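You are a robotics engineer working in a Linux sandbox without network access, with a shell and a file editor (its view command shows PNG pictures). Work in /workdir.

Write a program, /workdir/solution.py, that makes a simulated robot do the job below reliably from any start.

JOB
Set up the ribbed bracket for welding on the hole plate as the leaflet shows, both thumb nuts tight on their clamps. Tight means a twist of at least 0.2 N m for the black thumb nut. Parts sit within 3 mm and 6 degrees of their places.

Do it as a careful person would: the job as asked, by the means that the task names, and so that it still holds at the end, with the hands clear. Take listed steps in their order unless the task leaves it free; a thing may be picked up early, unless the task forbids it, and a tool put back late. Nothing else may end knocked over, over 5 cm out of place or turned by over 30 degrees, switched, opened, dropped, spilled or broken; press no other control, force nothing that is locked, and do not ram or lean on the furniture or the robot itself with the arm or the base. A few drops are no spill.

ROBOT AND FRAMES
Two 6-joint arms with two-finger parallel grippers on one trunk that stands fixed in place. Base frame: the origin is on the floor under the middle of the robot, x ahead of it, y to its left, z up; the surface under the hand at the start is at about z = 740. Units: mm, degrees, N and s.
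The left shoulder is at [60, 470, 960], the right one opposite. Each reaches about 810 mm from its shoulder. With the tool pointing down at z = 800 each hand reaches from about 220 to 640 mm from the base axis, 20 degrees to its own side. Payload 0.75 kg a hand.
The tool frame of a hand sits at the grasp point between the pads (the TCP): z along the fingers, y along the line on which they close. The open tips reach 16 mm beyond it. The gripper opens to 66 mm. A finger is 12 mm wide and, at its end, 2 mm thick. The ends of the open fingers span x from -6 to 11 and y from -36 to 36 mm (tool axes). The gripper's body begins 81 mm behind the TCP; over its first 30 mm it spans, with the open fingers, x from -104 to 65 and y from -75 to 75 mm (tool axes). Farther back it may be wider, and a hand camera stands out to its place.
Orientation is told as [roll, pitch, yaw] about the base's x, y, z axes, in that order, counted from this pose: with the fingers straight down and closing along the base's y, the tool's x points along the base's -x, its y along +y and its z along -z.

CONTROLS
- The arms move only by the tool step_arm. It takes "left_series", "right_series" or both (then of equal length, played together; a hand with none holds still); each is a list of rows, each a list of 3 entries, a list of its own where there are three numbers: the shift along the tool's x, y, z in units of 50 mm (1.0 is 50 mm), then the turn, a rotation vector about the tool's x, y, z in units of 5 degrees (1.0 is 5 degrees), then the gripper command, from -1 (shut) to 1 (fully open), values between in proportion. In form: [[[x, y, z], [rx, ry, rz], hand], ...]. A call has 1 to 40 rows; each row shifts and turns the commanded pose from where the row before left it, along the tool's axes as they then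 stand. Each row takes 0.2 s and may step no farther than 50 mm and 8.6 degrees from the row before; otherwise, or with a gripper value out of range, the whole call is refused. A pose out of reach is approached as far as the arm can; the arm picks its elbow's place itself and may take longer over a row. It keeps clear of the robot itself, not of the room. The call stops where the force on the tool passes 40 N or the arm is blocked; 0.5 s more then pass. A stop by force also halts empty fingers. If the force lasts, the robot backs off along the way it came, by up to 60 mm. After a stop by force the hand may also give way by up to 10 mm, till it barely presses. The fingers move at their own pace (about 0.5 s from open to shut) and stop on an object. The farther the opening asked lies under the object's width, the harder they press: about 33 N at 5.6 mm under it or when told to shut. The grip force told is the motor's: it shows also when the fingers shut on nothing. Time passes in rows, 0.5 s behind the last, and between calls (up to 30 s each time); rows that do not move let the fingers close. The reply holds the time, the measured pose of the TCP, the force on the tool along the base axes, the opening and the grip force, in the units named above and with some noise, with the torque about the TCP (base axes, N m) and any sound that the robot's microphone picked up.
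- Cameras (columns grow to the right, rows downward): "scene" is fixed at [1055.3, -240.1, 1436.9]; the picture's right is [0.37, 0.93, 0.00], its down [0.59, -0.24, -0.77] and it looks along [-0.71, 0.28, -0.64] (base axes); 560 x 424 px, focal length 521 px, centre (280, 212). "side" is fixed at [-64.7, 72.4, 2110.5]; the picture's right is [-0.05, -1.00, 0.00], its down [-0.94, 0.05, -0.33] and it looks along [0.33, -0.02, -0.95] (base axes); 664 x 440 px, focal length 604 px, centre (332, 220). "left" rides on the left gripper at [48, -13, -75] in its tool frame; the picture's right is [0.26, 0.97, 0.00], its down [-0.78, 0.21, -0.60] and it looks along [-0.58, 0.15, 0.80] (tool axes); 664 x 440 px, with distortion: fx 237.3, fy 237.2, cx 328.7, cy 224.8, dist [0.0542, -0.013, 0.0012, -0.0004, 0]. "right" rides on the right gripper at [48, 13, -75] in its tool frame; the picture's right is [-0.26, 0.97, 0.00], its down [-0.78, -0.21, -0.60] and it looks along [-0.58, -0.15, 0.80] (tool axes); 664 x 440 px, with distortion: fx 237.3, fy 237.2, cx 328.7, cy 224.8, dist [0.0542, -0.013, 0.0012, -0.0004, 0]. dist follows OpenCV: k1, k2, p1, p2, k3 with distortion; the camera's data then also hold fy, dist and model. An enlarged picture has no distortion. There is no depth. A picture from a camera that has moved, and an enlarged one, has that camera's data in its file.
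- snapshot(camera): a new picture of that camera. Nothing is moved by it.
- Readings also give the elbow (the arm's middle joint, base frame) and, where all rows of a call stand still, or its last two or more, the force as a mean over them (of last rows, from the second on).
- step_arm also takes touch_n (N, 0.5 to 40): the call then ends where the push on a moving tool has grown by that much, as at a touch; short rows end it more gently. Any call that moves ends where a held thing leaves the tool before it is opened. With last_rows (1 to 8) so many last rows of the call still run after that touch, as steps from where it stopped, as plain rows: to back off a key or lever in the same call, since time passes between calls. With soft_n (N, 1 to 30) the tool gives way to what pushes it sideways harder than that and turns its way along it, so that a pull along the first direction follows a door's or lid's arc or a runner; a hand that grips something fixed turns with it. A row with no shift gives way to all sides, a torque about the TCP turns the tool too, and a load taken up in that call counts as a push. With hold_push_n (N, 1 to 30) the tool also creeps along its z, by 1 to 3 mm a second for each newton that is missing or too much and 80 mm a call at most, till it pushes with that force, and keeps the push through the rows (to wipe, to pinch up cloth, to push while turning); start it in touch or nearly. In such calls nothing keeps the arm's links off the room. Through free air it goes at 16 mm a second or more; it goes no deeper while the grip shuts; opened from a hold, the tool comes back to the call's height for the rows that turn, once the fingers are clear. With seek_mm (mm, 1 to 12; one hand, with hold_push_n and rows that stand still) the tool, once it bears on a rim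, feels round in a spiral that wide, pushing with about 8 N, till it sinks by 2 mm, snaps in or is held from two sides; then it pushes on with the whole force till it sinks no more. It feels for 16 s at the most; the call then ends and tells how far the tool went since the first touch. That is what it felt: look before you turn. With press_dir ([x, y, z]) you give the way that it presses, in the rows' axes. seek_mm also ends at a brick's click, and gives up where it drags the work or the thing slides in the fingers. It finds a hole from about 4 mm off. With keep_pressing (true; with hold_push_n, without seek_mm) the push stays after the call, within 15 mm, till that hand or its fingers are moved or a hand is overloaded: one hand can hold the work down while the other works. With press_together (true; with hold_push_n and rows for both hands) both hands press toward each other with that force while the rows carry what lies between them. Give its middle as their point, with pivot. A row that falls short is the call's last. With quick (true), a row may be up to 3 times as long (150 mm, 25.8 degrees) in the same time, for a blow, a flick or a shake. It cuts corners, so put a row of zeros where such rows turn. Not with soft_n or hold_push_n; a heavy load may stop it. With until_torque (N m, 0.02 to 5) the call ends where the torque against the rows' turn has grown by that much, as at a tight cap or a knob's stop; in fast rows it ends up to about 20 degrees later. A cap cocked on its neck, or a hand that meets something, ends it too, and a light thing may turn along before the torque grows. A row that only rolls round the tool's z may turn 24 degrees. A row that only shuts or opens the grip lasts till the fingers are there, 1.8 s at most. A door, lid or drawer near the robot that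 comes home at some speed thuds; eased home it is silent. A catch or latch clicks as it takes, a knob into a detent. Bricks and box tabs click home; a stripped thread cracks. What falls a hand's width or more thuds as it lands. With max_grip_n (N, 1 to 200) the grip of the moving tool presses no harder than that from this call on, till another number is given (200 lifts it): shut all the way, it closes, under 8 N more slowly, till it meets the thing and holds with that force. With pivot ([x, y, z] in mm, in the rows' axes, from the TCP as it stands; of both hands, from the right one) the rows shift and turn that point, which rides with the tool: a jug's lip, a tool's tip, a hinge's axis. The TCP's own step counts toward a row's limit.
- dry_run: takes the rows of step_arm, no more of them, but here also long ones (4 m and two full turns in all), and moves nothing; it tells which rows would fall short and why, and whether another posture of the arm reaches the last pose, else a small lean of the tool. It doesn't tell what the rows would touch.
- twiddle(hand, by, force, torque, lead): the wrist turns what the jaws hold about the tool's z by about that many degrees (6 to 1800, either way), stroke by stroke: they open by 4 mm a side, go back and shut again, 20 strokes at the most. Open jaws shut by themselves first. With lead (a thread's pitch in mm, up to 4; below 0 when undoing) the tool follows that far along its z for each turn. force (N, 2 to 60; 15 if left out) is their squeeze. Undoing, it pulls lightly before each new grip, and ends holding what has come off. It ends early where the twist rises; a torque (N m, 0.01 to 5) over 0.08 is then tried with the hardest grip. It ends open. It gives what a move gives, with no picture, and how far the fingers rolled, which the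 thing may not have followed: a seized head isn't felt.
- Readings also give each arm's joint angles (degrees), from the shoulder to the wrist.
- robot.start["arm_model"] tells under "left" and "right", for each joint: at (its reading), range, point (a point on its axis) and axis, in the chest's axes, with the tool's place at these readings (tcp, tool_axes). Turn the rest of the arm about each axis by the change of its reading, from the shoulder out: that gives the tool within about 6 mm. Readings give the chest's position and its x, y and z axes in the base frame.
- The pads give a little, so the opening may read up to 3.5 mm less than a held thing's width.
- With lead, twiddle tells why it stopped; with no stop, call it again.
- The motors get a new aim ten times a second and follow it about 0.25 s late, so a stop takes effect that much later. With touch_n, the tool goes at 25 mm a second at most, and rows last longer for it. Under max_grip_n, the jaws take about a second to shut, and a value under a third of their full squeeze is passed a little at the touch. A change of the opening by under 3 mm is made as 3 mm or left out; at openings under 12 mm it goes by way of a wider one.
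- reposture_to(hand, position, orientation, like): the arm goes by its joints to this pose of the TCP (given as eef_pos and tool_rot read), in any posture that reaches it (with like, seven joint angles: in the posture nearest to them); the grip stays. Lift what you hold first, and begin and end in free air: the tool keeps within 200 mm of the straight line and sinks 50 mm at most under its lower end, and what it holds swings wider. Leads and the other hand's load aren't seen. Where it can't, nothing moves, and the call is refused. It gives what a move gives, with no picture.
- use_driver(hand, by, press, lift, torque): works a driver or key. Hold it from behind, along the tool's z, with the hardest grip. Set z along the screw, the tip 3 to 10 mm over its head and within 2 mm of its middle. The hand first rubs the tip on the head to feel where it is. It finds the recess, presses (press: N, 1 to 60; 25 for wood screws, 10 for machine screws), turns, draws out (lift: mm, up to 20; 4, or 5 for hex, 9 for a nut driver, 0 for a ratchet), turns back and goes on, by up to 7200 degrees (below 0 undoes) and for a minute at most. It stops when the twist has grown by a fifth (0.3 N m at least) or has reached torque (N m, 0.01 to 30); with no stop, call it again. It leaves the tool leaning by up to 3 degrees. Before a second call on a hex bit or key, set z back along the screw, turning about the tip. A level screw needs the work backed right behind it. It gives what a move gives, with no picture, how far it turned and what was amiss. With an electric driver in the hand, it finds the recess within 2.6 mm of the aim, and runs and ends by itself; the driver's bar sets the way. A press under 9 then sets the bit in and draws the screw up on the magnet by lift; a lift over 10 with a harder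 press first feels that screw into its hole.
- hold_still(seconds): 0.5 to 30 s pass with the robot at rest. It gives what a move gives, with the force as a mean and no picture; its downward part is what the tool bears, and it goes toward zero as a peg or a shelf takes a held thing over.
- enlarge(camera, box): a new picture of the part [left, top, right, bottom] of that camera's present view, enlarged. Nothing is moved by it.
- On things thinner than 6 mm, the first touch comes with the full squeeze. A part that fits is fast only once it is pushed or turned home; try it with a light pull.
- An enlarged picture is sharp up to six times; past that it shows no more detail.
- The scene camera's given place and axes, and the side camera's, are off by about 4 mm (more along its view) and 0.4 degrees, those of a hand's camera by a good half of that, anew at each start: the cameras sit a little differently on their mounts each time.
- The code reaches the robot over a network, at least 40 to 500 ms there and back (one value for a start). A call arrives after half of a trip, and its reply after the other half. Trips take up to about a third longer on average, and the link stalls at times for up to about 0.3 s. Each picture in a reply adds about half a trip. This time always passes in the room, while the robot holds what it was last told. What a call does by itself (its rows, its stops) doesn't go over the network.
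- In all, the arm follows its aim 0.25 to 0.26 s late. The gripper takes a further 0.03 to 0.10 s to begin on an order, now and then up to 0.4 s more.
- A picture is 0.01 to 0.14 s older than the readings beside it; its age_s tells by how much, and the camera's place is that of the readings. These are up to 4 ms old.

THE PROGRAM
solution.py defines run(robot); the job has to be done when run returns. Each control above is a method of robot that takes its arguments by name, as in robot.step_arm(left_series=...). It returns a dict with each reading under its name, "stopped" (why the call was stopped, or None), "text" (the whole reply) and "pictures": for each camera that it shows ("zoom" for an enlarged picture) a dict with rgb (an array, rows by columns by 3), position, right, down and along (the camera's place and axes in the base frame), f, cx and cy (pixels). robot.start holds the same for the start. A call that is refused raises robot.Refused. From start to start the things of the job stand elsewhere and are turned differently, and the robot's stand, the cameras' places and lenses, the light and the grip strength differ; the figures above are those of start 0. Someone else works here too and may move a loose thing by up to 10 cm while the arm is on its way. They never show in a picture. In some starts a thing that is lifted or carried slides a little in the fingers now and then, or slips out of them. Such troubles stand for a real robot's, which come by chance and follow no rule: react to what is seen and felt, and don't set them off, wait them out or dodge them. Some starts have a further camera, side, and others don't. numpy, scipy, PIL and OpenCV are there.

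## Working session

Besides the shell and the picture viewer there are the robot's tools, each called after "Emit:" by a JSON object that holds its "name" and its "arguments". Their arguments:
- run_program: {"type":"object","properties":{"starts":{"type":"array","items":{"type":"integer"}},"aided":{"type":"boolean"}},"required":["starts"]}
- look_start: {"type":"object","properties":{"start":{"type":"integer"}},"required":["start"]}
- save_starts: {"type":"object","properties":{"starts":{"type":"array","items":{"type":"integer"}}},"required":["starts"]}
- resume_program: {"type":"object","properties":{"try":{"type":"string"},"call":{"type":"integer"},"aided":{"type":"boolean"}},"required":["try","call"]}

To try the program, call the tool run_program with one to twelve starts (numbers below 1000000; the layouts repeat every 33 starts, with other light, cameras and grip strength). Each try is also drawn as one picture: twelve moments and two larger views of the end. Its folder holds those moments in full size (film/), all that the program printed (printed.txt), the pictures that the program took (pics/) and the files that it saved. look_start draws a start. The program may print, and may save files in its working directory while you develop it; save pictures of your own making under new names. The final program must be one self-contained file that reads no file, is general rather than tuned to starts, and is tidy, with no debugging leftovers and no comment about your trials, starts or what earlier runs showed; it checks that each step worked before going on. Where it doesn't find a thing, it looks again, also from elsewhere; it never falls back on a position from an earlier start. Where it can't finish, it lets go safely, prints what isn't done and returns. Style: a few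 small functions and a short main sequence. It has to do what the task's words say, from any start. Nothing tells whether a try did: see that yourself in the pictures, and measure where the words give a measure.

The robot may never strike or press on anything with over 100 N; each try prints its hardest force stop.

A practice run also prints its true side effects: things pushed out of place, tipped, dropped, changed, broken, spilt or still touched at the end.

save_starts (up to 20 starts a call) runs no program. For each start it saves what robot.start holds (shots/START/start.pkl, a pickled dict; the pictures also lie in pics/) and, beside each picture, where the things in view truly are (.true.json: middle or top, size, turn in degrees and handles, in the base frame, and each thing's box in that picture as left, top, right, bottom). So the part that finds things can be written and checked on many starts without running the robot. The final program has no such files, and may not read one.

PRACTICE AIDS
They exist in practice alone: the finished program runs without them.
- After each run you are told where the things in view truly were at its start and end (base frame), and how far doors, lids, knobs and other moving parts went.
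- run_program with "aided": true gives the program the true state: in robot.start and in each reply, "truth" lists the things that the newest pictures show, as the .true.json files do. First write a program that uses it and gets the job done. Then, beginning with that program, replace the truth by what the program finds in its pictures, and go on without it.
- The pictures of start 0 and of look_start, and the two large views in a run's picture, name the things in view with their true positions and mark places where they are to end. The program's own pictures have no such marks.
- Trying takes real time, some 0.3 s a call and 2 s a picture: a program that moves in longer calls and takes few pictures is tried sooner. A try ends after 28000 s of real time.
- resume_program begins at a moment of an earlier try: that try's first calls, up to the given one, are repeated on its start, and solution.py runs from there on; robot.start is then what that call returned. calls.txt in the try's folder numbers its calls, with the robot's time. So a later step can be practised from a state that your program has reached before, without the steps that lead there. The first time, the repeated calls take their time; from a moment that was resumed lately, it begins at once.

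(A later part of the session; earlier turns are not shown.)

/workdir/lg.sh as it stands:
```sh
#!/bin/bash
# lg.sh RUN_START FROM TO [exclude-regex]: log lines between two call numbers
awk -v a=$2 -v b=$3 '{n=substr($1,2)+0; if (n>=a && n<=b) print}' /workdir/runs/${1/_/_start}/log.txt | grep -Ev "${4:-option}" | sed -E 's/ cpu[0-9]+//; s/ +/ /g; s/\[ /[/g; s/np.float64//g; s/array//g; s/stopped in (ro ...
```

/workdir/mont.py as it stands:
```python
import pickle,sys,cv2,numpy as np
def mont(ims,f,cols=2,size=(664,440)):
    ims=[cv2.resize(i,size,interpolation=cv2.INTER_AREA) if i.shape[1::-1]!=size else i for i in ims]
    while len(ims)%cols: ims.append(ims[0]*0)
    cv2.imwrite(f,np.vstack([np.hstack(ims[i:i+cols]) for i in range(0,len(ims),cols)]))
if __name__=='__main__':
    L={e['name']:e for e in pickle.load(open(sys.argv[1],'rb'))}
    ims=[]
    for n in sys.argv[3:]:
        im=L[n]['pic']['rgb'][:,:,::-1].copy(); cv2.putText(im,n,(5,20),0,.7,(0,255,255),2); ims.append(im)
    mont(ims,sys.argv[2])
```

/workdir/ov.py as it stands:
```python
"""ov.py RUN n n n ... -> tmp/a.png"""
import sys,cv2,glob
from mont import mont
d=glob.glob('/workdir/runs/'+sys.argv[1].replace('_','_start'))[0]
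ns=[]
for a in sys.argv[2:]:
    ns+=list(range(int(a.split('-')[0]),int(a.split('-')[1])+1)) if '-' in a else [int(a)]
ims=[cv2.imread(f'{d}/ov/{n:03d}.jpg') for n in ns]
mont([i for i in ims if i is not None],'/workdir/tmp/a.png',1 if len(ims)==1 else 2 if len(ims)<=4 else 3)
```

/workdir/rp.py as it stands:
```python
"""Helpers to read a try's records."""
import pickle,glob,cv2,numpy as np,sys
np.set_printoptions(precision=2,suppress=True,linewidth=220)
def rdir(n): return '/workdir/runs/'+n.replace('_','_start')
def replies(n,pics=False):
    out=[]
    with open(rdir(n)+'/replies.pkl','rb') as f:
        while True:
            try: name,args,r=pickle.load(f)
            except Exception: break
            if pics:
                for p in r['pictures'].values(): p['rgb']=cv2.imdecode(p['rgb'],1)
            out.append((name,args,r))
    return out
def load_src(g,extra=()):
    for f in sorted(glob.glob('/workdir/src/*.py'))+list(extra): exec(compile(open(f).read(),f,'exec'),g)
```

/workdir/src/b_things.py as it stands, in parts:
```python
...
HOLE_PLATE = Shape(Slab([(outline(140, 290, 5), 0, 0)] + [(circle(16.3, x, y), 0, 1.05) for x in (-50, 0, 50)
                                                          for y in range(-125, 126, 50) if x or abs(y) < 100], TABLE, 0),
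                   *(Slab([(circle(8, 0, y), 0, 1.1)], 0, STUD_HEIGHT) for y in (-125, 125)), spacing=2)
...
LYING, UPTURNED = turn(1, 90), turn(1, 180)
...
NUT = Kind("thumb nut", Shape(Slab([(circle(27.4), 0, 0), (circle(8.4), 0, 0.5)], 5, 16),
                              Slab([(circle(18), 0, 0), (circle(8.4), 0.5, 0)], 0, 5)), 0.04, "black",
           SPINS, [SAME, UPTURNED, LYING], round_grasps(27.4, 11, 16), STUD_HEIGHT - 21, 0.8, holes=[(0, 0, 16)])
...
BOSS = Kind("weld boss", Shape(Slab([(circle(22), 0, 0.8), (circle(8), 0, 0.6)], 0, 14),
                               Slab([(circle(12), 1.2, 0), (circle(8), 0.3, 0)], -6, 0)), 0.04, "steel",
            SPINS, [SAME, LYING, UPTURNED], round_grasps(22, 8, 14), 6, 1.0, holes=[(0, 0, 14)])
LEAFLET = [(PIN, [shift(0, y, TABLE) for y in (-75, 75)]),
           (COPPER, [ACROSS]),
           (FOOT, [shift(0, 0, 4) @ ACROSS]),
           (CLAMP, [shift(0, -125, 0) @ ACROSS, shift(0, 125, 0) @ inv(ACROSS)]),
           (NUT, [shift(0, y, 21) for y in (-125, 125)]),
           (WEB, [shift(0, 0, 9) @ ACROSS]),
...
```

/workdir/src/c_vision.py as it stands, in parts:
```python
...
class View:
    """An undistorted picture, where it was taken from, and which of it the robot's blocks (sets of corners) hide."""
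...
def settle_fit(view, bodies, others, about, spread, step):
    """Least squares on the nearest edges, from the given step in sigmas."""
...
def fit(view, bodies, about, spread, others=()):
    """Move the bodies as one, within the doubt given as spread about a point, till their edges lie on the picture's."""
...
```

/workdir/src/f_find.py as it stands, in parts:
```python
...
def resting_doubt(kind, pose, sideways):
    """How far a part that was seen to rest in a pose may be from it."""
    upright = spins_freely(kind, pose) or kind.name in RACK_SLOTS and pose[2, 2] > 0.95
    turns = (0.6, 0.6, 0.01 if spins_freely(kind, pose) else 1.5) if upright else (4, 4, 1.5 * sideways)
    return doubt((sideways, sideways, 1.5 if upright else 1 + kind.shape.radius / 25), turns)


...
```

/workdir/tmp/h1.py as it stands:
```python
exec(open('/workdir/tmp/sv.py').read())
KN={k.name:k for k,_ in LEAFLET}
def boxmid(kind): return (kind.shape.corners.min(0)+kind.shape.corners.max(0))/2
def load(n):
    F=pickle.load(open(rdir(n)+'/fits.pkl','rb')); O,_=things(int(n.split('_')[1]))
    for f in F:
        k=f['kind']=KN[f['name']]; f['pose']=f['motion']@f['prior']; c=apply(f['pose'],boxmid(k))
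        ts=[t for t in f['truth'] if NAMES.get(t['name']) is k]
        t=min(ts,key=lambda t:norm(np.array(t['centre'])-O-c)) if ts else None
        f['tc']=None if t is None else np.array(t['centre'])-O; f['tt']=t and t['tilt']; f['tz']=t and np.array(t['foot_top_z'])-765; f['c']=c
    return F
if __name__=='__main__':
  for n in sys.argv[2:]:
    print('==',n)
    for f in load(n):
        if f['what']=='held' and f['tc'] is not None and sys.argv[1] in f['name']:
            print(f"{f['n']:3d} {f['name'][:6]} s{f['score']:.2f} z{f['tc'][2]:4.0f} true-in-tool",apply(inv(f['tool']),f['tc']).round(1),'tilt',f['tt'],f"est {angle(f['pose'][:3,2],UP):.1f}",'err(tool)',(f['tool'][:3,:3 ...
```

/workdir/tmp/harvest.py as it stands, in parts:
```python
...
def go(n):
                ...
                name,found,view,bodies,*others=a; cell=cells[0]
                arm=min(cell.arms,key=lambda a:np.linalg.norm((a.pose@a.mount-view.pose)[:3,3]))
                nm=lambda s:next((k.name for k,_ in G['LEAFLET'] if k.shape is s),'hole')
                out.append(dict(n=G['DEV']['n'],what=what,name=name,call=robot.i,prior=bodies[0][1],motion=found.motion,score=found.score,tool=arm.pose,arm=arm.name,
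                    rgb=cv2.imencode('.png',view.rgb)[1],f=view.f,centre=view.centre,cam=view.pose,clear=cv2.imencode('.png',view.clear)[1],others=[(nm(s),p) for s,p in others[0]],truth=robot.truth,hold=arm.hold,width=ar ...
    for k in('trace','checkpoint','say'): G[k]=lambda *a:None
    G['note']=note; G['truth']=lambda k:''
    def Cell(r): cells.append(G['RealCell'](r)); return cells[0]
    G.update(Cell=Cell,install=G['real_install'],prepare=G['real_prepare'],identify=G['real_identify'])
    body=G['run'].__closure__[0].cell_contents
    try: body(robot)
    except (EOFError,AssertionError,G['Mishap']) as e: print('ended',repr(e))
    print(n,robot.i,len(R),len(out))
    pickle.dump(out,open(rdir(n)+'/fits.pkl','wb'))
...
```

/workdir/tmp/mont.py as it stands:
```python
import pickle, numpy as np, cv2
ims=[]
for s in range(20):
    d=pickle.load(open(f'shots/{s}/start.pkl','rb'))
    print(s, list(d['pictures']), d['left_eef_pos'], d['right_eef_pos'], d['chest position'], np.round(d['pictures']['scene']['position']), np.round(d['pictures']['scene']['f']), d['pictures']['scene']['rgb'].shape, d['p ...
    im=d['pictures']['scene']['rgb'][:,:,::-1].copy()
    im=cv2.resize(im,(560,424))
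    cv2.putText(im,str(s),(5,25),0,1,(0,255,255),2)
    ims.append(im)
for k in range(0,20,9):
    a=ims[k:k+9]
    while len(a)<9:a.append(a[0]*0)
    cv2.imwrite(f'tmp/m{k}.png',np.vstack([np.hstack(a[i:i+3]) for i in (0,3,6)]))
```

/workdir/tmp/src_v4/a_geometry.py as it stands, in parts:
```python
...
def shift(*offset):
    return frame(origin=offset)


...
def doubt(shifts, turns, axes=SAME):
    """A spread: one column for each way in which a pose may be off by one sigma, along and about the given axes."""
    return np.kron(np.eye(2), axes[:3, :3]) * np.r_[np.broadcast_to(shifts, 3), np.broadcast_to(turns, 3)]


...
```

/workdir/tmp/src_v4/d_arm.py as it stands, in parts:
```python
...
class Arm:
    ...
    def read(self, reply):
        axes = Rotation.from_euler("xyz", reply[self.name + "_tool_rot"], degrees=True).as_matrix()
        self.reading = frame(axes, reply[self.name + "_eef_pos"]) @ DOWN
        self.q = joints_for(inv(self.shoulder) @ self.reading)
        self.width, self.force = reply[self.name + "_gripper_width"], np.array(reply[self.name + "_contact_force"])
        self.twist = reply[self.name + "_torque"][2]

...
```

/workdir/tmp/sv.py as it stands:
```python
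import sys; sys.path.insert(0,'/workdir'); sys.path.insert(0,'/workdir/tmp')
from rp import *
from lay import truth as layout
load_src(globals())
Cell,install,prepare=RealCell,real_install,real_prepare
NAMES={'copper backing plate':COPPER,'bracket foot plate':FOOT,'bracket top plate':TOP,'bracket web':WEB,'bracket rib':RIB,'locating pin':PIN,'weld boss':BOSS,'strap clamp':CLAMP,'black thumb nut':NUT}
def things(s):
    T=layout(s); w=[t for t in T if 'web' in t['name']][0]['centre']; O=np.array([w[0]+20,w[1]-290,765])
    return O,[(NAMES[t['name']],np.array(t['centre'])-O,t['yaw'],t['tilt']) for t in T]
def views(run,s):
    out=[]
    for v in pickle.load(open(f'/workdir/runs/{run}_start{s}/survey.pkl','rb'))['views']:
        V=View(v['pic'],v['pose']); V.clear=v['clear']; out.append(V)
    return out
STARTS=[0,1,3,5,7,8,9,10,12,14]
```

```bash
cd /workdir && export OMP_NUM_THREADS=1; cat tmp/o1.txt; cat > tmp/h5.py <<'EOF'
exec(open('/workdir/tmp/h1.py').read().split("if __name__")[0])
SH={k.name:k.shape for k,_ in LEAFLET}; SH['hole']=HOLE_PLATE
def viewof(f):
    V=View(dict(rgb=cv2.imdecode(f['rgb'],1),f=f['f'],cx=f['centre'][0]+.5,cy=f['centre'][1]+.5),f['cam']); V.clear=cv2.imdecode(f['clear'],0); return V
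def others(f): return [(SH[n],p) for n,p in f['others']]
if __name__=='__main__':
  R={}
  for n in sys.argv[1:]:
    for f in load(n):
        if f['tc'] is None: continue
        k=f['kind']; V=viewof(f); good=norm(f['c']-f['tc'])<4
        if f['what']!='close' and f['n']%2: continue
        s=settle_fit(V,[(k.shape,f['pose'])],others(f),f['c'],doubt(.2,.2),np.zeros(6)).score
        fl=np.nan
        if f['what']=='close' and k in(NUT,BOSS) and good:
            m=boxmid(k); p=f['pose']@shift(*m)@UPTURNED@shift(*-m); sp=resting_doubt(k,p,3); sp[2,2]+=2
            fl=fit(V,[(k.shape,p)],f['c'],sp,others(f)).score
            print(n,f['n'],k.name,'old %.2f new %.2f flipped %.2f'%(f['score'],s,fl),f['tt'],f['pose'][2,2].round(1))
        R.setdefault((f['what'],k.name,good),[]).append((f['score'],s))
  for key in sorted(R):
    a=np.array(R[key]); print(key,len(a),'old',np.percentile(a[:,0],[0,10,50,100]),'new',np.percentile(a[:,1],[0,10,50,100]))
EOF
python3 tmp/h5.py 025_13 025_14 025_15 025_16 025_0 025_1 024_6 024_9
```

```text
025_13 84 thumb nut old 0.62 new 0.66 flipped 0.41 0 1.0
025_13 99 thumb nut old 0.68 new 0.72 flipped 0.52 0 1.0
025_13 134 thumb nut old 0.64 new 0.68 flipped 0.48 0 1.0
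025_13 145 thumb nut old 0.54 new 0.57 flipped 0.45 0 1.0
025_13 241 weld boss old 0.77 new 0.83 flipped 0.17 0 1.0
025_13 255 weld boss old 0.66 new 0.71 flipped 0.52 0 1.0
025_15 16 thumb nut old 0.69 new 0.72 flipped 0.51 0 1.0
025_15 112 thumb nut old 0.66 new 0.68 flipped 0.51 0 1.0
025_15 125 thumb nut old 0.61 new 0.64 flipped 0.49 0 1.0
025_15 150 thumb nut old 0.61 new 0.65 flipped 0.49 0 1.0
025_15 163 thumb nut old 0.54 new 0.56 flipped 0.44 0 1.0
025_15 278 weld boss old 0.69 new 0.76 flipped 0.54 0 1.0
025_15 301 weld boss old 0.75 new 0.80 flipped 0.58 0 1.0
025_16 141 thumb nut old 0.64 new 0.69 flipped 0.50 0 1.0
025_16 154 thumb nut old 0.61 new 0.69 flipped 0.51 0 1.0
025_16 179 thumb nut old 0.67 new 0.68 flipped 0.46 0 1.0
025_16 182 thumb nut old 0.64 new 0.65 flipped 0.47 0 1.0
025_16 195 thumb nut old 0.61 new 0.67 flipped 0.49 0 1.0
025_16 280 weld boss old 0.79 new 0.84 flipped 0.59 0 1.0
025_16 294 weld boss old 0.63 new 0.70 flipped 0.52 0 1.0
025_0 85 thumb nut old 0.57 new 0.63 flipped 0.46 0 1.0
025_0 98 thumb nut old 0.61 new 0.67 flipped 0.48 0 1.0
025_0 119 thumb nut old 0.57 new 0.61 flipped 0.42 0 1.0
025_0 130 thumb nut old 0.51 new 0.55 flipped 0.45 0 1.0
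025_0 223 weld boss old 0.39 new 0.43 flipped 0.72 0 -1.0
025_0 224 weld boss old 0.39 new 0.43 flipped 0.72 0 -1.0
025_1 16 thumb nut old 0.69 new 0.73 flipped 0.41 0 1.0
025_1 85 thumb nut old 0.67 new 0.70 flipped 0.48 0 1.0
025_1 88 thumb nut old 0.68 new 0.71 flipped 0.48 0 1.0
024_6 84 thumb nut old 0.60 new 0.35 flipped 0.43 0 1.0
024_6 106 thumb nut old 0.70 new 0.37 flipped 0.53 0 1.0
024_6 124 thumb nut old 0.66 new 0.39 flipped 0.53 0 1.0
024_6 127 thumb nut old 0.66 new 0.38 flipped 0.52 0 1.0
024_9 82 thumb nut old 0.70 new 0.36 flipped 0.51 0 1.0
024_9 102 thumb nut old 0.63 new 0.39 flipped 0.52 0 1.0
024_9 105 thumb nut old 0.57 new 0.35 flipped 0.41 0 1.0
024_9 108 thumb nut old 0.66 new 0.29 flipped 0.45 0 1.0
('close', 'copper plate', np.True_) 10 old [0.68 0.69 0.73 0.78] new [0.7  0.72 0.76 0.84]
('close', 'foot plate', np.True_) 9 old [0.65 0.66 0.67 0.72] new [0.71 0.72 0.73 0.78]
('close', 'locating pin', np.True_) 16 old [0.57 0.72 0.78 0.88] new [0.61 0.75 0.79 0.87]
('close', 'rib', np.False_) 4 old [0.23 0.27 0.44 0.56] new [0.22 0.24 0.42 0.55]
('close', 'rib', np.True_) 27 old [0.61 0.65 0.69 0.84] new [0.6  0.66 0.71 0.79]
('close', 'strap clamp', np.False_) 9 old [0.14 0.18 0.44 0.6 ] new [0.15 0.22 0.41 0.44]
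('close', 'strap clamp', np.True_) 18 old [0.62 0.63 0.68 0.75] new [0.61 0.63 0.71 0.79]
('close', 'thumb nut', np.False_) 12 old [0.02 0.02 0.04 0.09] new [0.02 0.02 0.04 0.09]
('close', 'thumb nut', np.True_) 29 old [0.51 0.56 0.64 0.7 ] new [0.29 0.36 0.65 0.73]
('close', 'top plate', np.False_) 2 old [0.22 0.22 0.23 0.23] new [0.2  0.2  0.22 0.23]
('close', 'top plate', np.True_) 5 old [0.64 0.64 0.65 0.71] new [0.7  0.7  0.71 0.76]
('close', 'web', np.True_) 6 old [0.54 0.57 0.66 0.7 ] new [0.63 0.65 0.69 0.74]
('close', 'weld boss', np.False_) 6 old [0.32 0.33 0.43 0.51] new [0.22 0.22 0.29 0.35]
('close', 'weld boss', np.True_) 8 old [0.39 0.39 0.68 0.79] new [0.43 0.43 0.74 0.84]
('confirm', 'copper plate', np.True_) 3 old [0.9  0.9  0.92 0.92] new [0.91 0.91 0.92 0.93]
('confirm', 'foot plate', np.True_) 3 old [0.8  0.81 0.85 0.86] new [0.86 0.87 0.89 0.9 ]
('confirm', 'locating pin', np.True_) 9 old [0.75 0.75 0.8  0.86] new [0.78 0.79 0.82 0.88]
('confirm', 'rib', np.False_) 2 old [0.48 0.49 0.52 0.57] new [0.52 0.53 0.53 0.54]
('confirm', 'rib', np.True_) 10 old [0.65 0.69 0.77 0.81] new [0.63 0.64 0.77 0.81]
('confirm', 'strap clamp', np.True_) 8 old [0.75 0.75 0.79 0.85] new [0.75 0.75 0.81 0.85]
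('confirm', 'thumb nut', np.True_) 40 old [0.56 0.59 0.66 0.7 ] new [0.52 0.6  0.69 0.74]
('confirm', 'top plate', np.True_) 2 old [0.7  0.71 0.73 0.76] new [0.77 0.77 0.79 0.81]
('confirm', 'web', np.True_) 2 old [0.63 0.63 0.64 0.65] new [0.64 0.64 0.65 0.65]
('confirm', 'weld boss', np.True_) 3 old [0.66 0.66 0.68 0.77] new [0.68 0.68 0.71 0.77]
('held', 'copper plate', np.True_) 20 old [0.72 0.75 0.77 0.83] new [0.77 0.8  0.82 0.88]
('held', 'foot plate', np.True_) 29 old [0.62 0.65 0.72 0.76] new [0.72 0.73 0.79 0.84]
('held', 'locating pin', np.True_) 65 old [0.67 0.71 0.78 0.91] new [0.66 0.7  0.78 0.91]
('held', 'rib', np.False_) 55 old [0.58 0.77 0.8  0.86] new [0.51 0.66 0.7  0.78]
('held', 'rib', np.True_) 74 old [0.62 0.67 0.75 0.83] new [0.57 0.68 0.77 0.82]
('held', 'strap clamp', np.True_) 47 old [0.56 0.6  0.65 0.77] new [0.58 0.62 0.7  0.77]
('held', 'thumb nut', np.True_) 26 old [0.6  0.61 0.66 0.78] new [0.66 0.67 0.7  0.82]
('held', 'top plate', np.True_) 37 old [0.63 0.65 0.67 0.74] new [0.7  0.7  0.73 0.8 ]
('held', 'web', np.True_) 19 old [0.61 0.62 0.69 0.73] new [0.59 0.61 0.69 0.75]
('held', 'weld boss', np.True_) 30 old [0.62 0.66 0.7  0.79] new [0.59 0.7  0.74 0.83]
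```

```bash
cd /workdir && ./lg.sh 025_1 335 410 "settle" | head -70; cat tmp/o1.txt
```

```text
[335 t601] gripped right 3.40 4 [-0.68 -0.54 -0.94 -0.03 0.17 -0.2 ]
[341 t610] held rib #117 score 0.56 n227 [-1.46 1.22 0.98 1.89 -0.59 -0.22]
[341 t610] held rib #118 score 0.63 n241 [-0.26 2.11 12.21 -1.72 0.1 -0.12]
[341 t610] leg rib 0.84 fit
[344 t621] register right #119 score 0.65 n1200 [-0.22 0.86 -0.04 0.08 -0.01 -0. ]
[344 t621] held rib #120 score 0.75 n218 [-0.95 -0.18 -0.57 0.43 -1.7 -0. ]
[344 t621] held rib #121 score 0.76 n228 [-0.95 -0.12 -1.3 0.43 -2.3 -0.04]
[346 t623] register right #122 score 0.65 n1200 [0.08 -0.26 -0.07 -0.08 -0.02 -0.02]
[346 t623] held rib #123 score 0.74 n224 [-1. -0.19 -0.26 0.44 -1.47 0.02]
[346 t623] held rib #124 score 0.76 n223 [-1.04 -0.11 -1.18 0.42 -2.19 -0.03]
[347 t625] sink rib 0.00 44.59 45.62 [-0.44 0.13 0.05 0.06 0.12 0.11]
[348 t626] sink rib 0.00 34.59 34.97 [0.01 -0.02 0.06 0.09 0.14 0.07]
[349 t628] sink rib 0.00 24.59 25.44 [-0.42 0.03 0.06 0.12 0.16 0.03]
[350 t630] sink rib 0.00 14.59 15.13 [-0.27 -0.3 0.03 0.06 0.08 0.25]
[351 t631] sink rib 0.00 4.59 7.27 [0.97 0.55 -0.04 0.27 -0.11 0.1 ]
[352 t633] sink rib 0.00 -0.41 0.71 [0.01 -0.05 -0.05 -0.05 -0.12 0.04]
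[357 t638] register right #125 score 0.68 n1200 [0.37 -0.01 0.13 -0.05 -0.07 0.01]
[357 t638] confirm rib #126 score 0.78 n253 [-0.31 1.57 0.31 4. 0.08 -0.01]
[357 t638] confirmed rib [3.38 0.55] <[58, 356, 5] y0.0 t0> <[58, 312, 5] y0.0 t0> <[58, 268, 5] y0.0 t0> <[0, -48, 34] y180.0 t0>
[357 t638] MISHAP the rib does not sit in its place <[58, 356, 5] y0.0 t0> <[58, 312, 5] y0.0 t0> <[58, 268, 5] y0.0 t0> <[0, -48, 34] y180.0 t0>
[359 t641] plan rib 1.90 ('right', 'fit', ([13., 0., 39.]), 4, 25, 25)
[361 t643] close rib #127 score 0.74 n252 [-0.2 1.31 -0.29 2.98 0.04 0.08]
[365 t649] gripped right 3.70 4 [1.04 -1.55 1.11 -0.15 -0.21 0.08]
[367 t651] held rib #128 score 0.73 n203 [0.3 0.09 1.09 -1.11 -0.58 -0.19]
[367 t651] held rib #129 score 0.76 n203 [-0.12 -0.14 2.18 -1.07 -0.54 -0.21]
[367 t651] leg rib 0.82 fit
[369 t654] register right #130 score 0.59 n1200 [-0.14 0.13 0.03 -0.01 -0.07 0.01]
[369 t654] held rib #131 score 0.73 n198 [0.73 0.07 0. -0.8 -0.71 0.07]
[369 t654] held rib #132 score 0.76 n195 [0.12 -0.09 2.07 -0.81 -0.04 -0.04]
[371 t656] register right #133 score 0.56 n1200 [-0.12 0.2 0.22 0.04 -0.07 0.05]
[371 t656] held rib #134 score 0.72 n198 [0.74 0.13 0.16 -0.81 -0.43 0.04]
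[371 t656] held rib #135 score 0.75 n197 [0.03 -0.1 2.2 -0.77 -0.15 0.02]
[372 t658] sink rib 0.00 44.46 42.79 [-0.48 -0.55 0.08 -0.09 0.24 -0.12]
[373 t660] sink rib 0.00 34.46 33.46 [-0.95 0. 0.06 0.03 0.17 0.1 ]
[374 t661] sink rib 0.00 24.46 23.60 [-1.31 -0.26 0.07 0.06 0.2 0.27]
[375 t663] sink rib 0.00 14.46 13.75 [-0.38 0.77 0.08 0.08 0.22 0.42]
[376 t664] sink rib 0.00 4.46 5.86 [0.14 0.17 -0.06 0.4 -0.16 0.13]
[377 t666] sink rib 0.00 -3.00 -0.32 [1.04 0.09 -0.13 0.25 -0.38 -0.11]
[382 t672] register right #136 score 0.62 n1200 [0.04 -0.19 -0.05 -0.07 0.1 0. ]
[382 t672] confirm rib #137 score 0.77 n256 [0.28 2.26 0.38 4.98 0.46 -0.2 ]
[382 t672] confirmed rib [4.56 0.86] <[58, 356, 5] y0.0 t0> <[58, 312, 5] y0.0 t0> <[58, 268, 5] y0.0 t0> <[1, -47, 34] y180.0 t1>
[382 t672] MISHAP the rib does not sit in its place <[58, 356, 5] y0.0 t0> <[58, 312, 5] y0.0 t0> <[58, 268, 5] y0.0 t0> <[1, -47, 34] y180.0 t1>
[384 t674] plan rib 2.51 ('right', 'fit', ([13., 0., 39.]), 4, 20, 20)
[386 t676] close rib #138 score 0.73 n259 [0.06 1.6 -0.27 2.98 0.06 0.03]
[389 t681] gripped right 3.70 4 [0.69 -1.31 0.46 0.01 0.09 -0.14]
[391 t683] held rib #139 score 0.70 n213 [0.75 -0.02 0.99 -1.05 0.02 -0.23]
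[391 t683] held rib #140 score 0.70 n216 [0.74 -0.04 1.07 -1.05 -0. -0.23]
[391 t683] leg rib 0.49 fit
[393 t686] register right #141 score 0.50 n1200 [0.2 0.21 0.13 -0.01 -0.01 -0.03]
[393 t686] held rib #142 score 0.74 n189 [0.66 -0.13 0.66 -0.71 -0.29 -0.12]
[393 t686] held rib #143 score 0.74 n189 [0.66 -0.13 0.72 -0.72 -0.31 -0.12]
[396 t689] register right #144 score 0.49 n1200 [-0.3 0.16 -0.13 -0.01 -0. 0.05]
[396 t689] held rib #145 score 0.73 n193 [0.96 0.01 0.27 -0.69 0.2 -0.11]
[396 t689] held rib #146 score 0.74 n185 [0.85 0.02 -0.42 -0.65 -1.13 -0.09]
[397 t692] sink rib 0.00 45.07 44.40 [0.07 0.04 0.06 -0.1 0.17 0.1 ]
[398 t693] sink rib 0.00 35.07 34.51 [-0.39 0.24 0.1 -0.09 0.3 0.36]
[399 t695] sink rib 0.00 25.07 24.37 [-0.94 0.17 0.11 -0.06 0.32 0.44]
[400 t696] sink rib 0.00 15.07 14.32 [-0.31 0.63 0.05 0.08 0.13 0.25]
[401 t698] sink rib 0.00 5.07 5.74 [0.21 0.18 -0.02 0.3 -0.04 0.19]
[402 t700] sink rib 0.00 -3.00 0.15 [0.56 0.57 -0.05 0.42 -0.13 0.06]
[407 t704] register right #147 score 0.60 n1200 [0.4 -0.27 0.02 -0.05 0.04 -0.05]
[407 t704] confirm rib #148 score 0.76 n258 [0.11 2.71 0.42 4.93 0.4 0.19]
[407 t704] confirmed rib [5. 0.86] <[58, 356, 5] y0.0 t0> <[58, 312, 5] y0.0 t0> <[58, 268, 5] y0.0 t0> <[0, -47, 34] y-180.0 t1>
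[407 t704] MISHAP the rib does not sit in its place <[58, 356, 5] y0.0 t0> <[58, 312, 5] y0.0 t0> <[58, 268, 5] y0.0 t0> <[0, -47, 34] y-180.0 t1>
[409 t707] plan rib 2.17 ('right', 'fit', ([13., 0., 39.]), 4, 15, 15)
Stopped, as a weld boss could not be fitted: the weld boss is not where it was seen. Not fitted: weld boss, weld boss
025_0 616 645 147
Stopped, as a thumb nut could not be fitted: no hand can take the thumb nut. Not fitted: thumb nut, thumb nut, web, rib, rib, rib, rib, top plate, weld boss, weld boss
025_1 274 608 57
025_2 828 829 216
025_3 624 625 177
Stopped, as a strap clamp could not be fitted: no hand can take the strap clamp. Not fitted: locating pin, locating pin, copper plate, foot plate, strap clamp, strap clamp, thumb nut, thumb nut, web, rib, rib, rib, rib, top plate, weld boss, weld boss
025_11 68 69 0
```

```bash
cd /workdir && python3 ov.py 025_1 117 118 126 127 137 148; grep -h "confirmed rib\|confirm rib" runs/025_start*/log.txt | sed -E 's/ cpu[0-9]+//; s/ +/ /g; s/\[ /[/g' | cut -c1-90 | paste - - | awk '{$1="";$2="";print}' | cut -c1-130 | head -50
```

```text
  confirm rib #169 score 0.77 n227 [0.45 -0.2 -0.15 -0.08 0.15 0.12] [442 t968] confirmed rib [0.57 0.22] <[58, 356, 5] y0.0 t0> <
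  confirm rib #180 score 0.77 n213 [0.04 0.36 -0.25 0.14 0.24 0.13] [467 t1014] confirmed rib [0.49 0.37] <[58, 356, 5] y0.0 t0> <
  confirm rib #191 score 0.78 n229 [-0.05 0.41 -0.07 0.18 0.1 0.39] [494 t1062] confirmed rib [0.68 0.13] <[58, 356, 5] y0.0 t0> <
  confirm rib #202 score 0.77 n232 [0.38 -0.3 -0.19 0.07 0.61 0.14] [517 t1105] confirmed rib [0.75 0.48] <[1, 48, 34] y-180.0 t0>
  confirm rib #126 score 0.78 n253 [-0.31 1.57 0.31 4. 0.08 -0.01] [357 t638] confirmed rib [3.38 0.55] <[58, 356, 5] y0.0 t0> <[5
  confirm rib #137 score 0.77 n256 [0.28 2.26 0.38 4.98 0.46 -0.2 ] [382 t672] confirmed rib [4.56 0.86] <[58, 356, 5] y0.0 t0> <[
  confirm rib #148 score 0.76 n258 [0.11 2.71 0.42 4.93 0.4 0.19] [407 t704] confirmed rib [5. 0.86] <[58, 356, 5] y0.0 t0> <[58, 
  confirm rib #159 score 0.72 n188 [0.02 0.25 2.52 0.22 0.18 -0.11] [431 t736] confirmed rib [0.4 2.61] <[58, 356, 5] y0.0 t0> <[5
  confirm rib #171 score 0.68 n415 [0.57 0.08 -0.22 -0.04 -0.27 0.72] [456 t774] confirmed rib [0.81 0.35] <[58, 356, 5] y0.0 t0> 
  confirm rib #187 score 0.73 n247 [0.2 0.41 0.25 0.1 0.65 -0.4 ] [494 t848] confirmed rib [0.74 0.56] <[58, 356, 5] y0.0 t0> <[58
  confirm rib #203 score 0.75 n258 [0.29 0.13 0.79 0.15 0.28 -0.34] [532 t927] confirmed rib [0.48 0.93] <[58, 356, 5] y0.0 t0> <[
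  confirm rib #219 score 0.76 n264 [0.37 2. 0.54 4.4 0.45 -0.43] [570 t1006] confirmed rib [4.16 0.97] <[1, 49, 34] y179.0 t0> <[0
  confirm rib #230 score 0.71 n256 [0.36 0.21 0.21 0.26 0.22 -0.04] [596 t1039] confirmed rib [0.47 0.32] <[1, 49, 34] y180.0 t0> 
  confirm rib #193 score 0.73 n372 [-0.16 -0.35 0.31 -0.67 -1. 0.09] [498 t963] confirmed rib [0.75 0.8 ] <[58, 356, 5] y0.0 t0> <
  confirm rib #204 score 0.77 n221 [0.21 0.22 -0.23 0.05 0.37 0.42] [532 t1012] confirmed rib [0.55 0.4 ] <[58, 356, 5] y0.0 t0> <
  confirm rib #215 score 0.78 n233 [-0.07 0.03 -0.12 -0.02 0.33 0.11] [557 t1056] confirmed rib [0.23 0.28] <[58, 356, 5] y0.0 t0>
  confirm rib #226 score 0.79 n231 [0.27 -0.31 -0.09 0.02 0.44 0.12] [585 t1102] confirmed rib [0.59 0.3 ] <[1, 48, 34] y-180.0 t0
  confirm rib #236 score 0.80 n247 [0.71 -1.87 -0.84 -4.65 -0.1 -0.28] [706 t1335] confirmed rib [4.13 1.13] <[58, 356, 5] y0.0 t0
  confirm rib #247 score 0.87 n304 [0.66 -0.34 -0.36 -0.27 -0.19 0.06] [743 t1388] confirmed rib [0.9 0.46] <[58, 356, 5] y0.0 t0>
  confirm rib #258 score 0.75 n388 [-0.32 -0.23 0.01 -0.31 -0.31 0.07] [768 t1432] confirmed rib [0.47 0.16] <[58, 356, 5] y0.0 t0
  confirm rib #269 score 0.79 n390 [-0.14 -0.07 -0.08 -0.3 -0.3 0.63] [795 t1475] confirmed rib [0.51 0.23] <[58, 356, 5] y0.0 t0>
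  confirm rib #280 score 0.80 n414 [0.27 -0.14 -0.32 -0.23 -0.03 0.53] [820 t1514] confirmed rib [0.58 0.34] <[1, 47, 34] y1.0 t0>
  confirm rib #200 score 0.80 n237 [-0.35 0.3 -0.01 0.03 0.93 -0.23] [518 t984] confirmed rib [0.88 0.45] <[58, 356, 5] y0.0 t0> <
  confirm rib #232 score 0.73 n414 [0.15 -0.36 0.43 -0.12 -0.37 0.08] [573 t1060] confirmed rib [0.55 0.6 ] <[58, 356, 5] y0.0 t0>
  confirm rib #243 score 0.76 n254 [0.2 -0.04 0.01 -0.21 0.21 0.3 ] [607 t1108] confirmed rib [0.36 0.12] <[58, 356, 5] y0.0 t0> <
  confirm rib #263 score 0.77 n215 [0.1 -0.33 -0.36 -0.06 0.41 0.61] [651 t1170] confirmed rib [0.65 0.56] <[1, 47, 34] y-179.0 t0
  confirm rib #232 score 0.81 n251 [0.05 -0.26 0.25 -0.47 1.1 0.12] [523 t1019] confirmed rib [0.68 0.79] <[58, 356, 5] y0.0 t0> <
  confirm rib #243 score 0.79 n222 [-0.06 -0.19 -0.28 -0.13 0.44 0.17] [549 t1056] confirmed rib [0.42 0.5 ] <[58, 356, 5] y0.0 t0
  confirm rib #254 score 0.78 n230 [-0.2 0.42 -0.23 -0.1 0.41 0.57] [592 t1116] confirmed rib [0.76 0.42] <[58, 356, 5] y0.0 t0> <
  confirm rib #265 score 0.79 n230 [0.27 -0.38 -0.32 -0.04 0.4 0.27] [622 t1162] confirmed rib [0.66 0.51] <[0, 48, 34] y-180.0 t0
  confirm rib #203 score 0.76 n214 [-0.35 -0.18 -0.56 -0.23 0.39 0.31] [571 t1245] confirmed rib [0.68 0.75] <[58, 356, 5] y0.0 t0
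  confirm rib #219 score 0.78 n219 [0.01 -0.07 -0.64 -0.24 0.45 0.24] [610 t1338] confirmed rib [0.35 0.87] <[58, 356, 5] y0.0 t0>
  confirm rib #230 score 0.81 n265 [-0.03 0.09 -0.24 -0.25 0.1 -0.32] [638 t1399] confirmed rib [0.34 0.29] <[58, 356, 5] y0.0 t0>
  confirm rib #277 score 0.74 n395 [0.17 -0.63 0.33 -0.22 -0.39 0.65] [731 t1553] confirmed rib [1.09 0.52] <[1, 48, 34] y1.0 t0> 
  confirm rib #184 score 0.75 n253 [-0.07 0.17 0.36 -0.12 0.47 -0.07] [465 t922] confirmed rib [0.32 0.58] <[58, 356, 5] y0.0 t0> 
  confirm rib #195 score 0.70 n396 [-0.43 0.08 -0.12 -0.15 -0.21 0.01] [493 t968] confirmed rib [0.54 0.22] <[58, 356, 5] y0.0 t0>
  confirm rib #206 score 0.70 n417 [0.31 -0.36 0.05 -0.23 -0.35 0.39] [520 t1008] confirmed rib [0.8 0.22] <[58, 356, 5] y0.0 t0> 
  confirm rib #217 score 0.71 n246 [-0.36 0.08 0.12 -0.02 -0.05 -0.05] [549 t1053] confirmed rib [0.4 0.15] <[0, 48, 34] y-180.0 t
```

View /workdir/tmp/a.png

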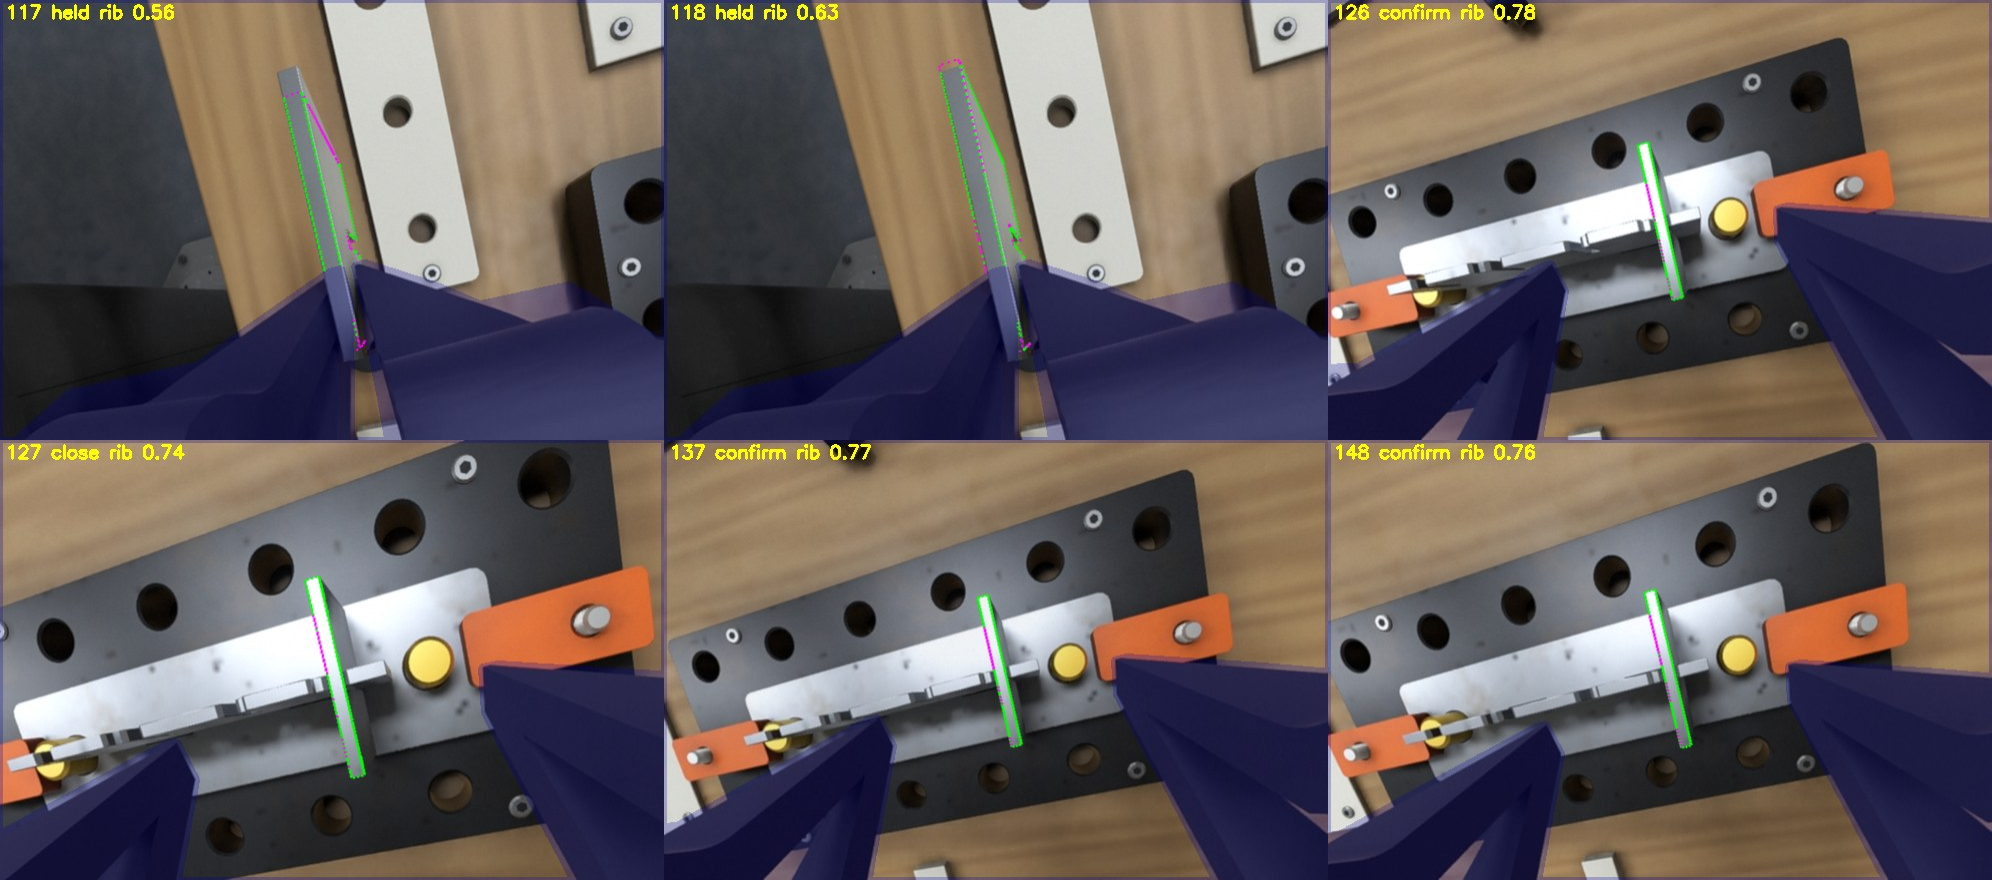

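```bash
cd /workdir && export OMP_NUM_THREADS=1; sed -i "s/G.update(Cell=Cell,install=G\['real_install'\],/G.update(Cell=Cell,/" tmp/harvest.py; (python3 tmp/harvest.py 025_1 > tmp/o1.txt 2>&1 &); python3 tmp/harvest.py 025_14 > tmp/o2.txt 2>&1 &
python3 tmp/h1.py rib 025_13 025_15 025_16 025_2 | awk 'NR%2==0' | cut -c1-120 | head -70
```

```text
184 rib s0.73 z  39 true-in-tool [-3.5  1.  28.5] tilt 0 est 0.2 err(tool) [ 1.1 -1.  -0.4]
187 rib s0.72 z  99 true-in-tool [-2.4  0.7 27. ] tilt 0 est 0.8 err(tool) [-0.3 -0.7  0.4]
190 rib s0.72 z  88 true-in-tool [-2.3  0.3 27.8] tilt 0 est 0.4 err(tool) [-0.4 -0.2 -0.2]
195 rib s0.67 z  40 true-in-tool [10.9  0.1 25.5] tilt 0 est 0.4 err(tool) [ 0.3 -0.2  1.6]
198 rib s0.78 z  99 true-in-tool [11.5 -0.4 26.3] tilt 0 est 0.5 err(tool) [-0.2  0.5  0.6]
201 rib s0.76 z  89 true-in-tool [11.5  0.3 26.5] tilt 0 est 0.1 err(tool) [-0.1 -0.2  0.4]
206 rib s0.67 z  41 true-in-tool [11.7 -0.3 27.1] tilt 0 est 0.5 err(tool) [0.2 0.2 1.4]
209 rib s0.80 z 101 true-in-tool [11.6  0.4 28.1] tilt 1 est 0.8 err(tool) [ 0.3 -0.3  0.3]
212 rib s0.78 z  88 true-in-tool [12.1 -0.3 28.3] tilt 0 est 0.1 err(tool) [-0.2  0.4  0.2]
217 rib s0.74 z  41 true-in-tool [11.5 -0.2 27.1] tilt 0 est 0.4 err(tool) [0.  0.3 1.3]
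220 rib s0.77 z 100 true-in-tool [11.3 -0.5 28.9] tilt 1 est 0.7 err(tool) [ 0.2  0.6 -0.5]
223 rib s0.78 z  89 true-in-tool [11.9 -0.6 28. ] tilt 0 est 0.1 err(tool) [-0.4  0.6  0.5]
== 025_15
192 rib s0.75 z  39 true-in-tool [10.   0.9 27.5] tilt 1 est 0.8 err(tool) [-1.8 -0.7  1. ]
195 rib s0.81 z 101 true-in-tool [ 7.5 -0.  27.1] tilt 1 est 0.9 err(tool) [ 1.  0. -0.]
198 rib s0.78 z  84 true-in-tool [ 8.3  0.2 26.9] tilt 1 est 0.5 err(tool) [ 0.3 -0.2  0.2]
203 rib s0.77 z  39 true-in-tool [-3.7 -0.7 28.3] tilt 0 est 0.9 err(tool) [-0.   0.7 -2.2]
206 rib s0.74 z  97 true-in-tool [-3.4  0.6 28.1] tilt 1 est 0.3 err(tool) [-0.2 -0.8 -2.8]
209 rib s0.77 z  87 true-in-tool [-3.1  0.6 27.1] tilt 2 est 0.6 err(tool) [-0.6 -0.6 -1.5]
212 rib s0.65 z  59 true-in-tool [-3.4 -0.  27.3] tilt 2 est 1.0 err(tool) [-1.   0.2 -2. ]
215 rib s0.74 z  65 true-in-tool [-3.4 -0.4 27.3] tilt 1 est 0.4 err(tool) [-0.5  0.5 -2.4]
218 rib s0.73 z  64 true-in-tool [-3.6 -0.  27.4] tilt 1 est 1.4 err(tool) [-0.6  0.2 -2. ]
221 rib s0.67 z  59 true-in-tool [-3.4 -0.2 27.4] tilt 2 est 1.4 err(tool) [-0.9  0.4 -1.8]
224 rib s0.74 z  63 true-in-tool [-3.1  0.  27.1] tilt 1 est 1.2 err(tool) [-0.9  0.2 -0.7]
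227 rib s0.76 z  67 true-in-tool [-2.9  0.2 28. ] tilt 1 est 0.2 err(tool) [-0.8 -0.1 -2.7]
230 rib s0.62 z  34 true-in-tool [-2.2  0.  26.8] tilt 0 est 0.7 err(tool) [-0.8  0.1 -0.6]
235 rib s0.67 z  43 true-in-tool [12.6 -1.  28.2] tilt 0 est 0.0 err(tool) [ 0.5  0.8 -1.6]
238 rib s0.76 z  99 true-in-tool [13.   0.  27.4] tilt 0 est 0.6 err(tool) [ 0.  -0.1  0.2]
241 rib s0.76 z  89 true-in-tool [12.5  0.6 27.2] tilt 0 est 0.1 err(tool) [ 0.5 -0.5  1.2]
246 rib s0.74 z  41 true-in-tool [12.7  0.1 29.1] tilt 0 est 0.3 err(tool) [ 0.1 -0.2 -1.4]
249 rib s0.76 z  97 true-in-tool [12.4  0.5 28.8] tilt 0 est 0.2 err(tool) [ 0.2 -0.4  0.7]
252 rib s0.74 z  93 true-in-tool [12.1  0.7 28.7] tilt 0 est 0.5 err(tool) [ 0.5 -0.5  1.2]
255 rib s0.76 z  57 true-in-tool [12.2  0.2 28.9] tilt 1 est 0.8 err(tool) [ 0.1 -0.6 -0.9]
258 rib s0.76 z  60 true-in-tool [12.2  0.6 29.3] tilt 1 est 0.4 err(tool) [-0.  -0.7 -0.1]
261 rib s0.79 z  62 true-in-tool [12.4  0.1 29.2] tilt 0 est 0.2 err(tool) [-0.2 -0.2 -0.9]
223 rib s0.76 z  40 true-in-tool [ 8.9  0.9 28.4] tilt 0 est 0.4 err(tool) [-0.1 -0.5  1.1]
226 rib s0.80 z 100 true-in-tool [ 8.7 -0.1 28. ] tilt 1 est 0.7 err(tool) [0.2 0.3 1.2]
229 rib s0.80 z  94 true-in-tool [ 9.7  0.5 27.5] tilt 0 est 0.2 err(tool) [-0.8 -0.3  1.3]
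234 rib s0.76 z  39 true-in-tool [10.4  0.6 27.9] tilt 0 est 0.7 err(tool) [-0.2 -0.4  2. ]
237 rib s0.78 z 100 true-in-tool [10.1  0.6 28. ] tilt 0 est 0.6 err(tool) [ 0.5 -0.6  0.7]
240 rib s0.78 z  89 true-in-tool [10.1  0.7 28.4] tilt 0 est 0.2 err(tool) [ 0.5 -0.6  0.3]
245 rib s0.64 z  38 true-in-tool [13.2  0.3 27.5] tilt 0 est 0.3 err(tool) [-1.1 -0.4 -0.4]
248 rib s0.76 z  98 true-in-tool [12.2  0.2 28.1] tilt 0 est 0.8 err(tool) [-0.2 -0.3 -1.2]
251 rib s0.79 z  91 true-in-tool [12.8  0.1 27.2] tilt 0 est 0.5 err(tool) [-0.6 -0.1  0.7]
256 rib s0.73 z  37 true-in-tool [13.1  0.4 28.3] tilt 0 est 0.3 err(tool) [-0.9 -0.3 -1.1]
259 rib s0.77 z  95 true-in-tool [12.2  0.2 27.5] tilt 0 est 0.1 err(tool) [ 0.1 -0.2  0.1]
262 rib s0.74 z  89 true-in-tool [11.5 -0.4 27.6] tilt 0 est 0.2 err(tool) [0.8 0.4 0. ]
== 025_2
190 rib s0.77 z  39 true-in-tool [ 8.7 -0.5 26.8] tilt 1 est 0.8 err(tool) [0.1 0.6 1.1]
192 rib s0.73 z  77 true-in-tool [ 9.2  0.2 26.7] tilt 1 est 1.2 err(tool) [ 0.1 -0.4 -1.5]
195 rib s0.75 z  83 true-in-tool [ 8.  -0.3 27.5] tilt 1 est 0.3 err(tool) [ 0.2  0.4 -0.8]
198 rib s0.82 z  98 true-in-tool [ 7.5  0.1 27.4] tilt 0 est 0.4 err(tool) [ 0.3 -0.3  0.7]
201 rib s0.80 z  92 true-in-tool [ 7.3  0.1 27.2] tilt 0 est 0.3 err(tool) [ 0.6 -0.3  0.5]
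206 rib s0.75 z  39 true-in-tool [ 9.2 -0.1 26.5] tilt 1 est 0.9 err(tool) [0.2 0.3 1.2]
208 rib s0.72 z  77 true-in-tool [10.5 -0.2 26.4] tilt 1 est 1.5 err(tool) [-0.7 -0.  -1.6]
211 rib s0.75 z  76 true-in-tool [ 7.2  0.3 29.7] tilt 1 est 0.6 err(tool) [-0.1 -0.3 -0.2]
214 rib s0.81 z  99 true-in-tool [ 6.7  0.4 29.4] tilt 0 est 0.4 err(tool) [ 0.4 -0.5  0.4]
217 rib s0.82 z  89 true-in-tool [ 7.3  0.6 29.2] tilt 0 est 0.1 err(tool) [-0.3 -0.8  0.7]
222 rib s0.77 z  39 true-in-tool [ 6.2 -0.  29.1] tilt 1 est 0.8 err(tool) [0.  0.3 0.5]
225 rib s0.82 z 102 true-in-tool [ 6.6 -0.4 27.8] tilt 0 est 1.4 err(tool) [-0.1  0.5  1.1]
228 rib s0.80 z  90 true-in-tool [ 6.3  0.4 27.7] tilt 1 est 1.2 err(tool) [ 0.1 -0.3  1.4]
233 rib s0.75 z  41 true-in-tool [-2.   0.2 30.2] tilt 0 est 1.5 err(tool) [ 1.2 -0.4 -2.8]
236 rib s0.79 z 101 true-in-tool [-1.1  0.6 30.8] tilt 0 est 1.0 err(tool) [ 0.3 -0.9 -3.1]
239 rib s0.78 z  88 true-in-tool [-0.8 -0.1 30.5] tilt 0 est 0.9 err(tool) [ 0.1 -0.2 -2.7]
242 rib s0.71 z  59 true-in-tool [-0.8  1.  29.5] tilt 1 est 0.9 err(tool) [-0.3 -0.7 -0.3]
245 rib s0.79 z  62 true-in-tool [-0.3  0.5 30.3] tilt 1 est 2.7 err(tool) [-0.2 -0.6 -2.9]
248 rib s0.80 z  61 true-in-tool [-1.   0.1 29.8] tilt 1 est 2.5 err(tool) [ 0.2 -0.2 -2.9]
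251 rib s0.73 z  59 true-in-tool [-0.8  1.3 29.8] tilt 3 est 2.5 err(tool) [ 0.4 -1.3 -4.3]
254 rib s0.70 z  85 true-in-tool [-0.1  0.9 30.1] tilt 7 est 5.2 err(tool) [-0.2 -1.1 -4. ]
257 rib s0.72 z  85 true-in-tool [-0.3  0.8 29.9] tilt 6 est 3.1 err(tool) [-0.  -1.1 -4.5]
```

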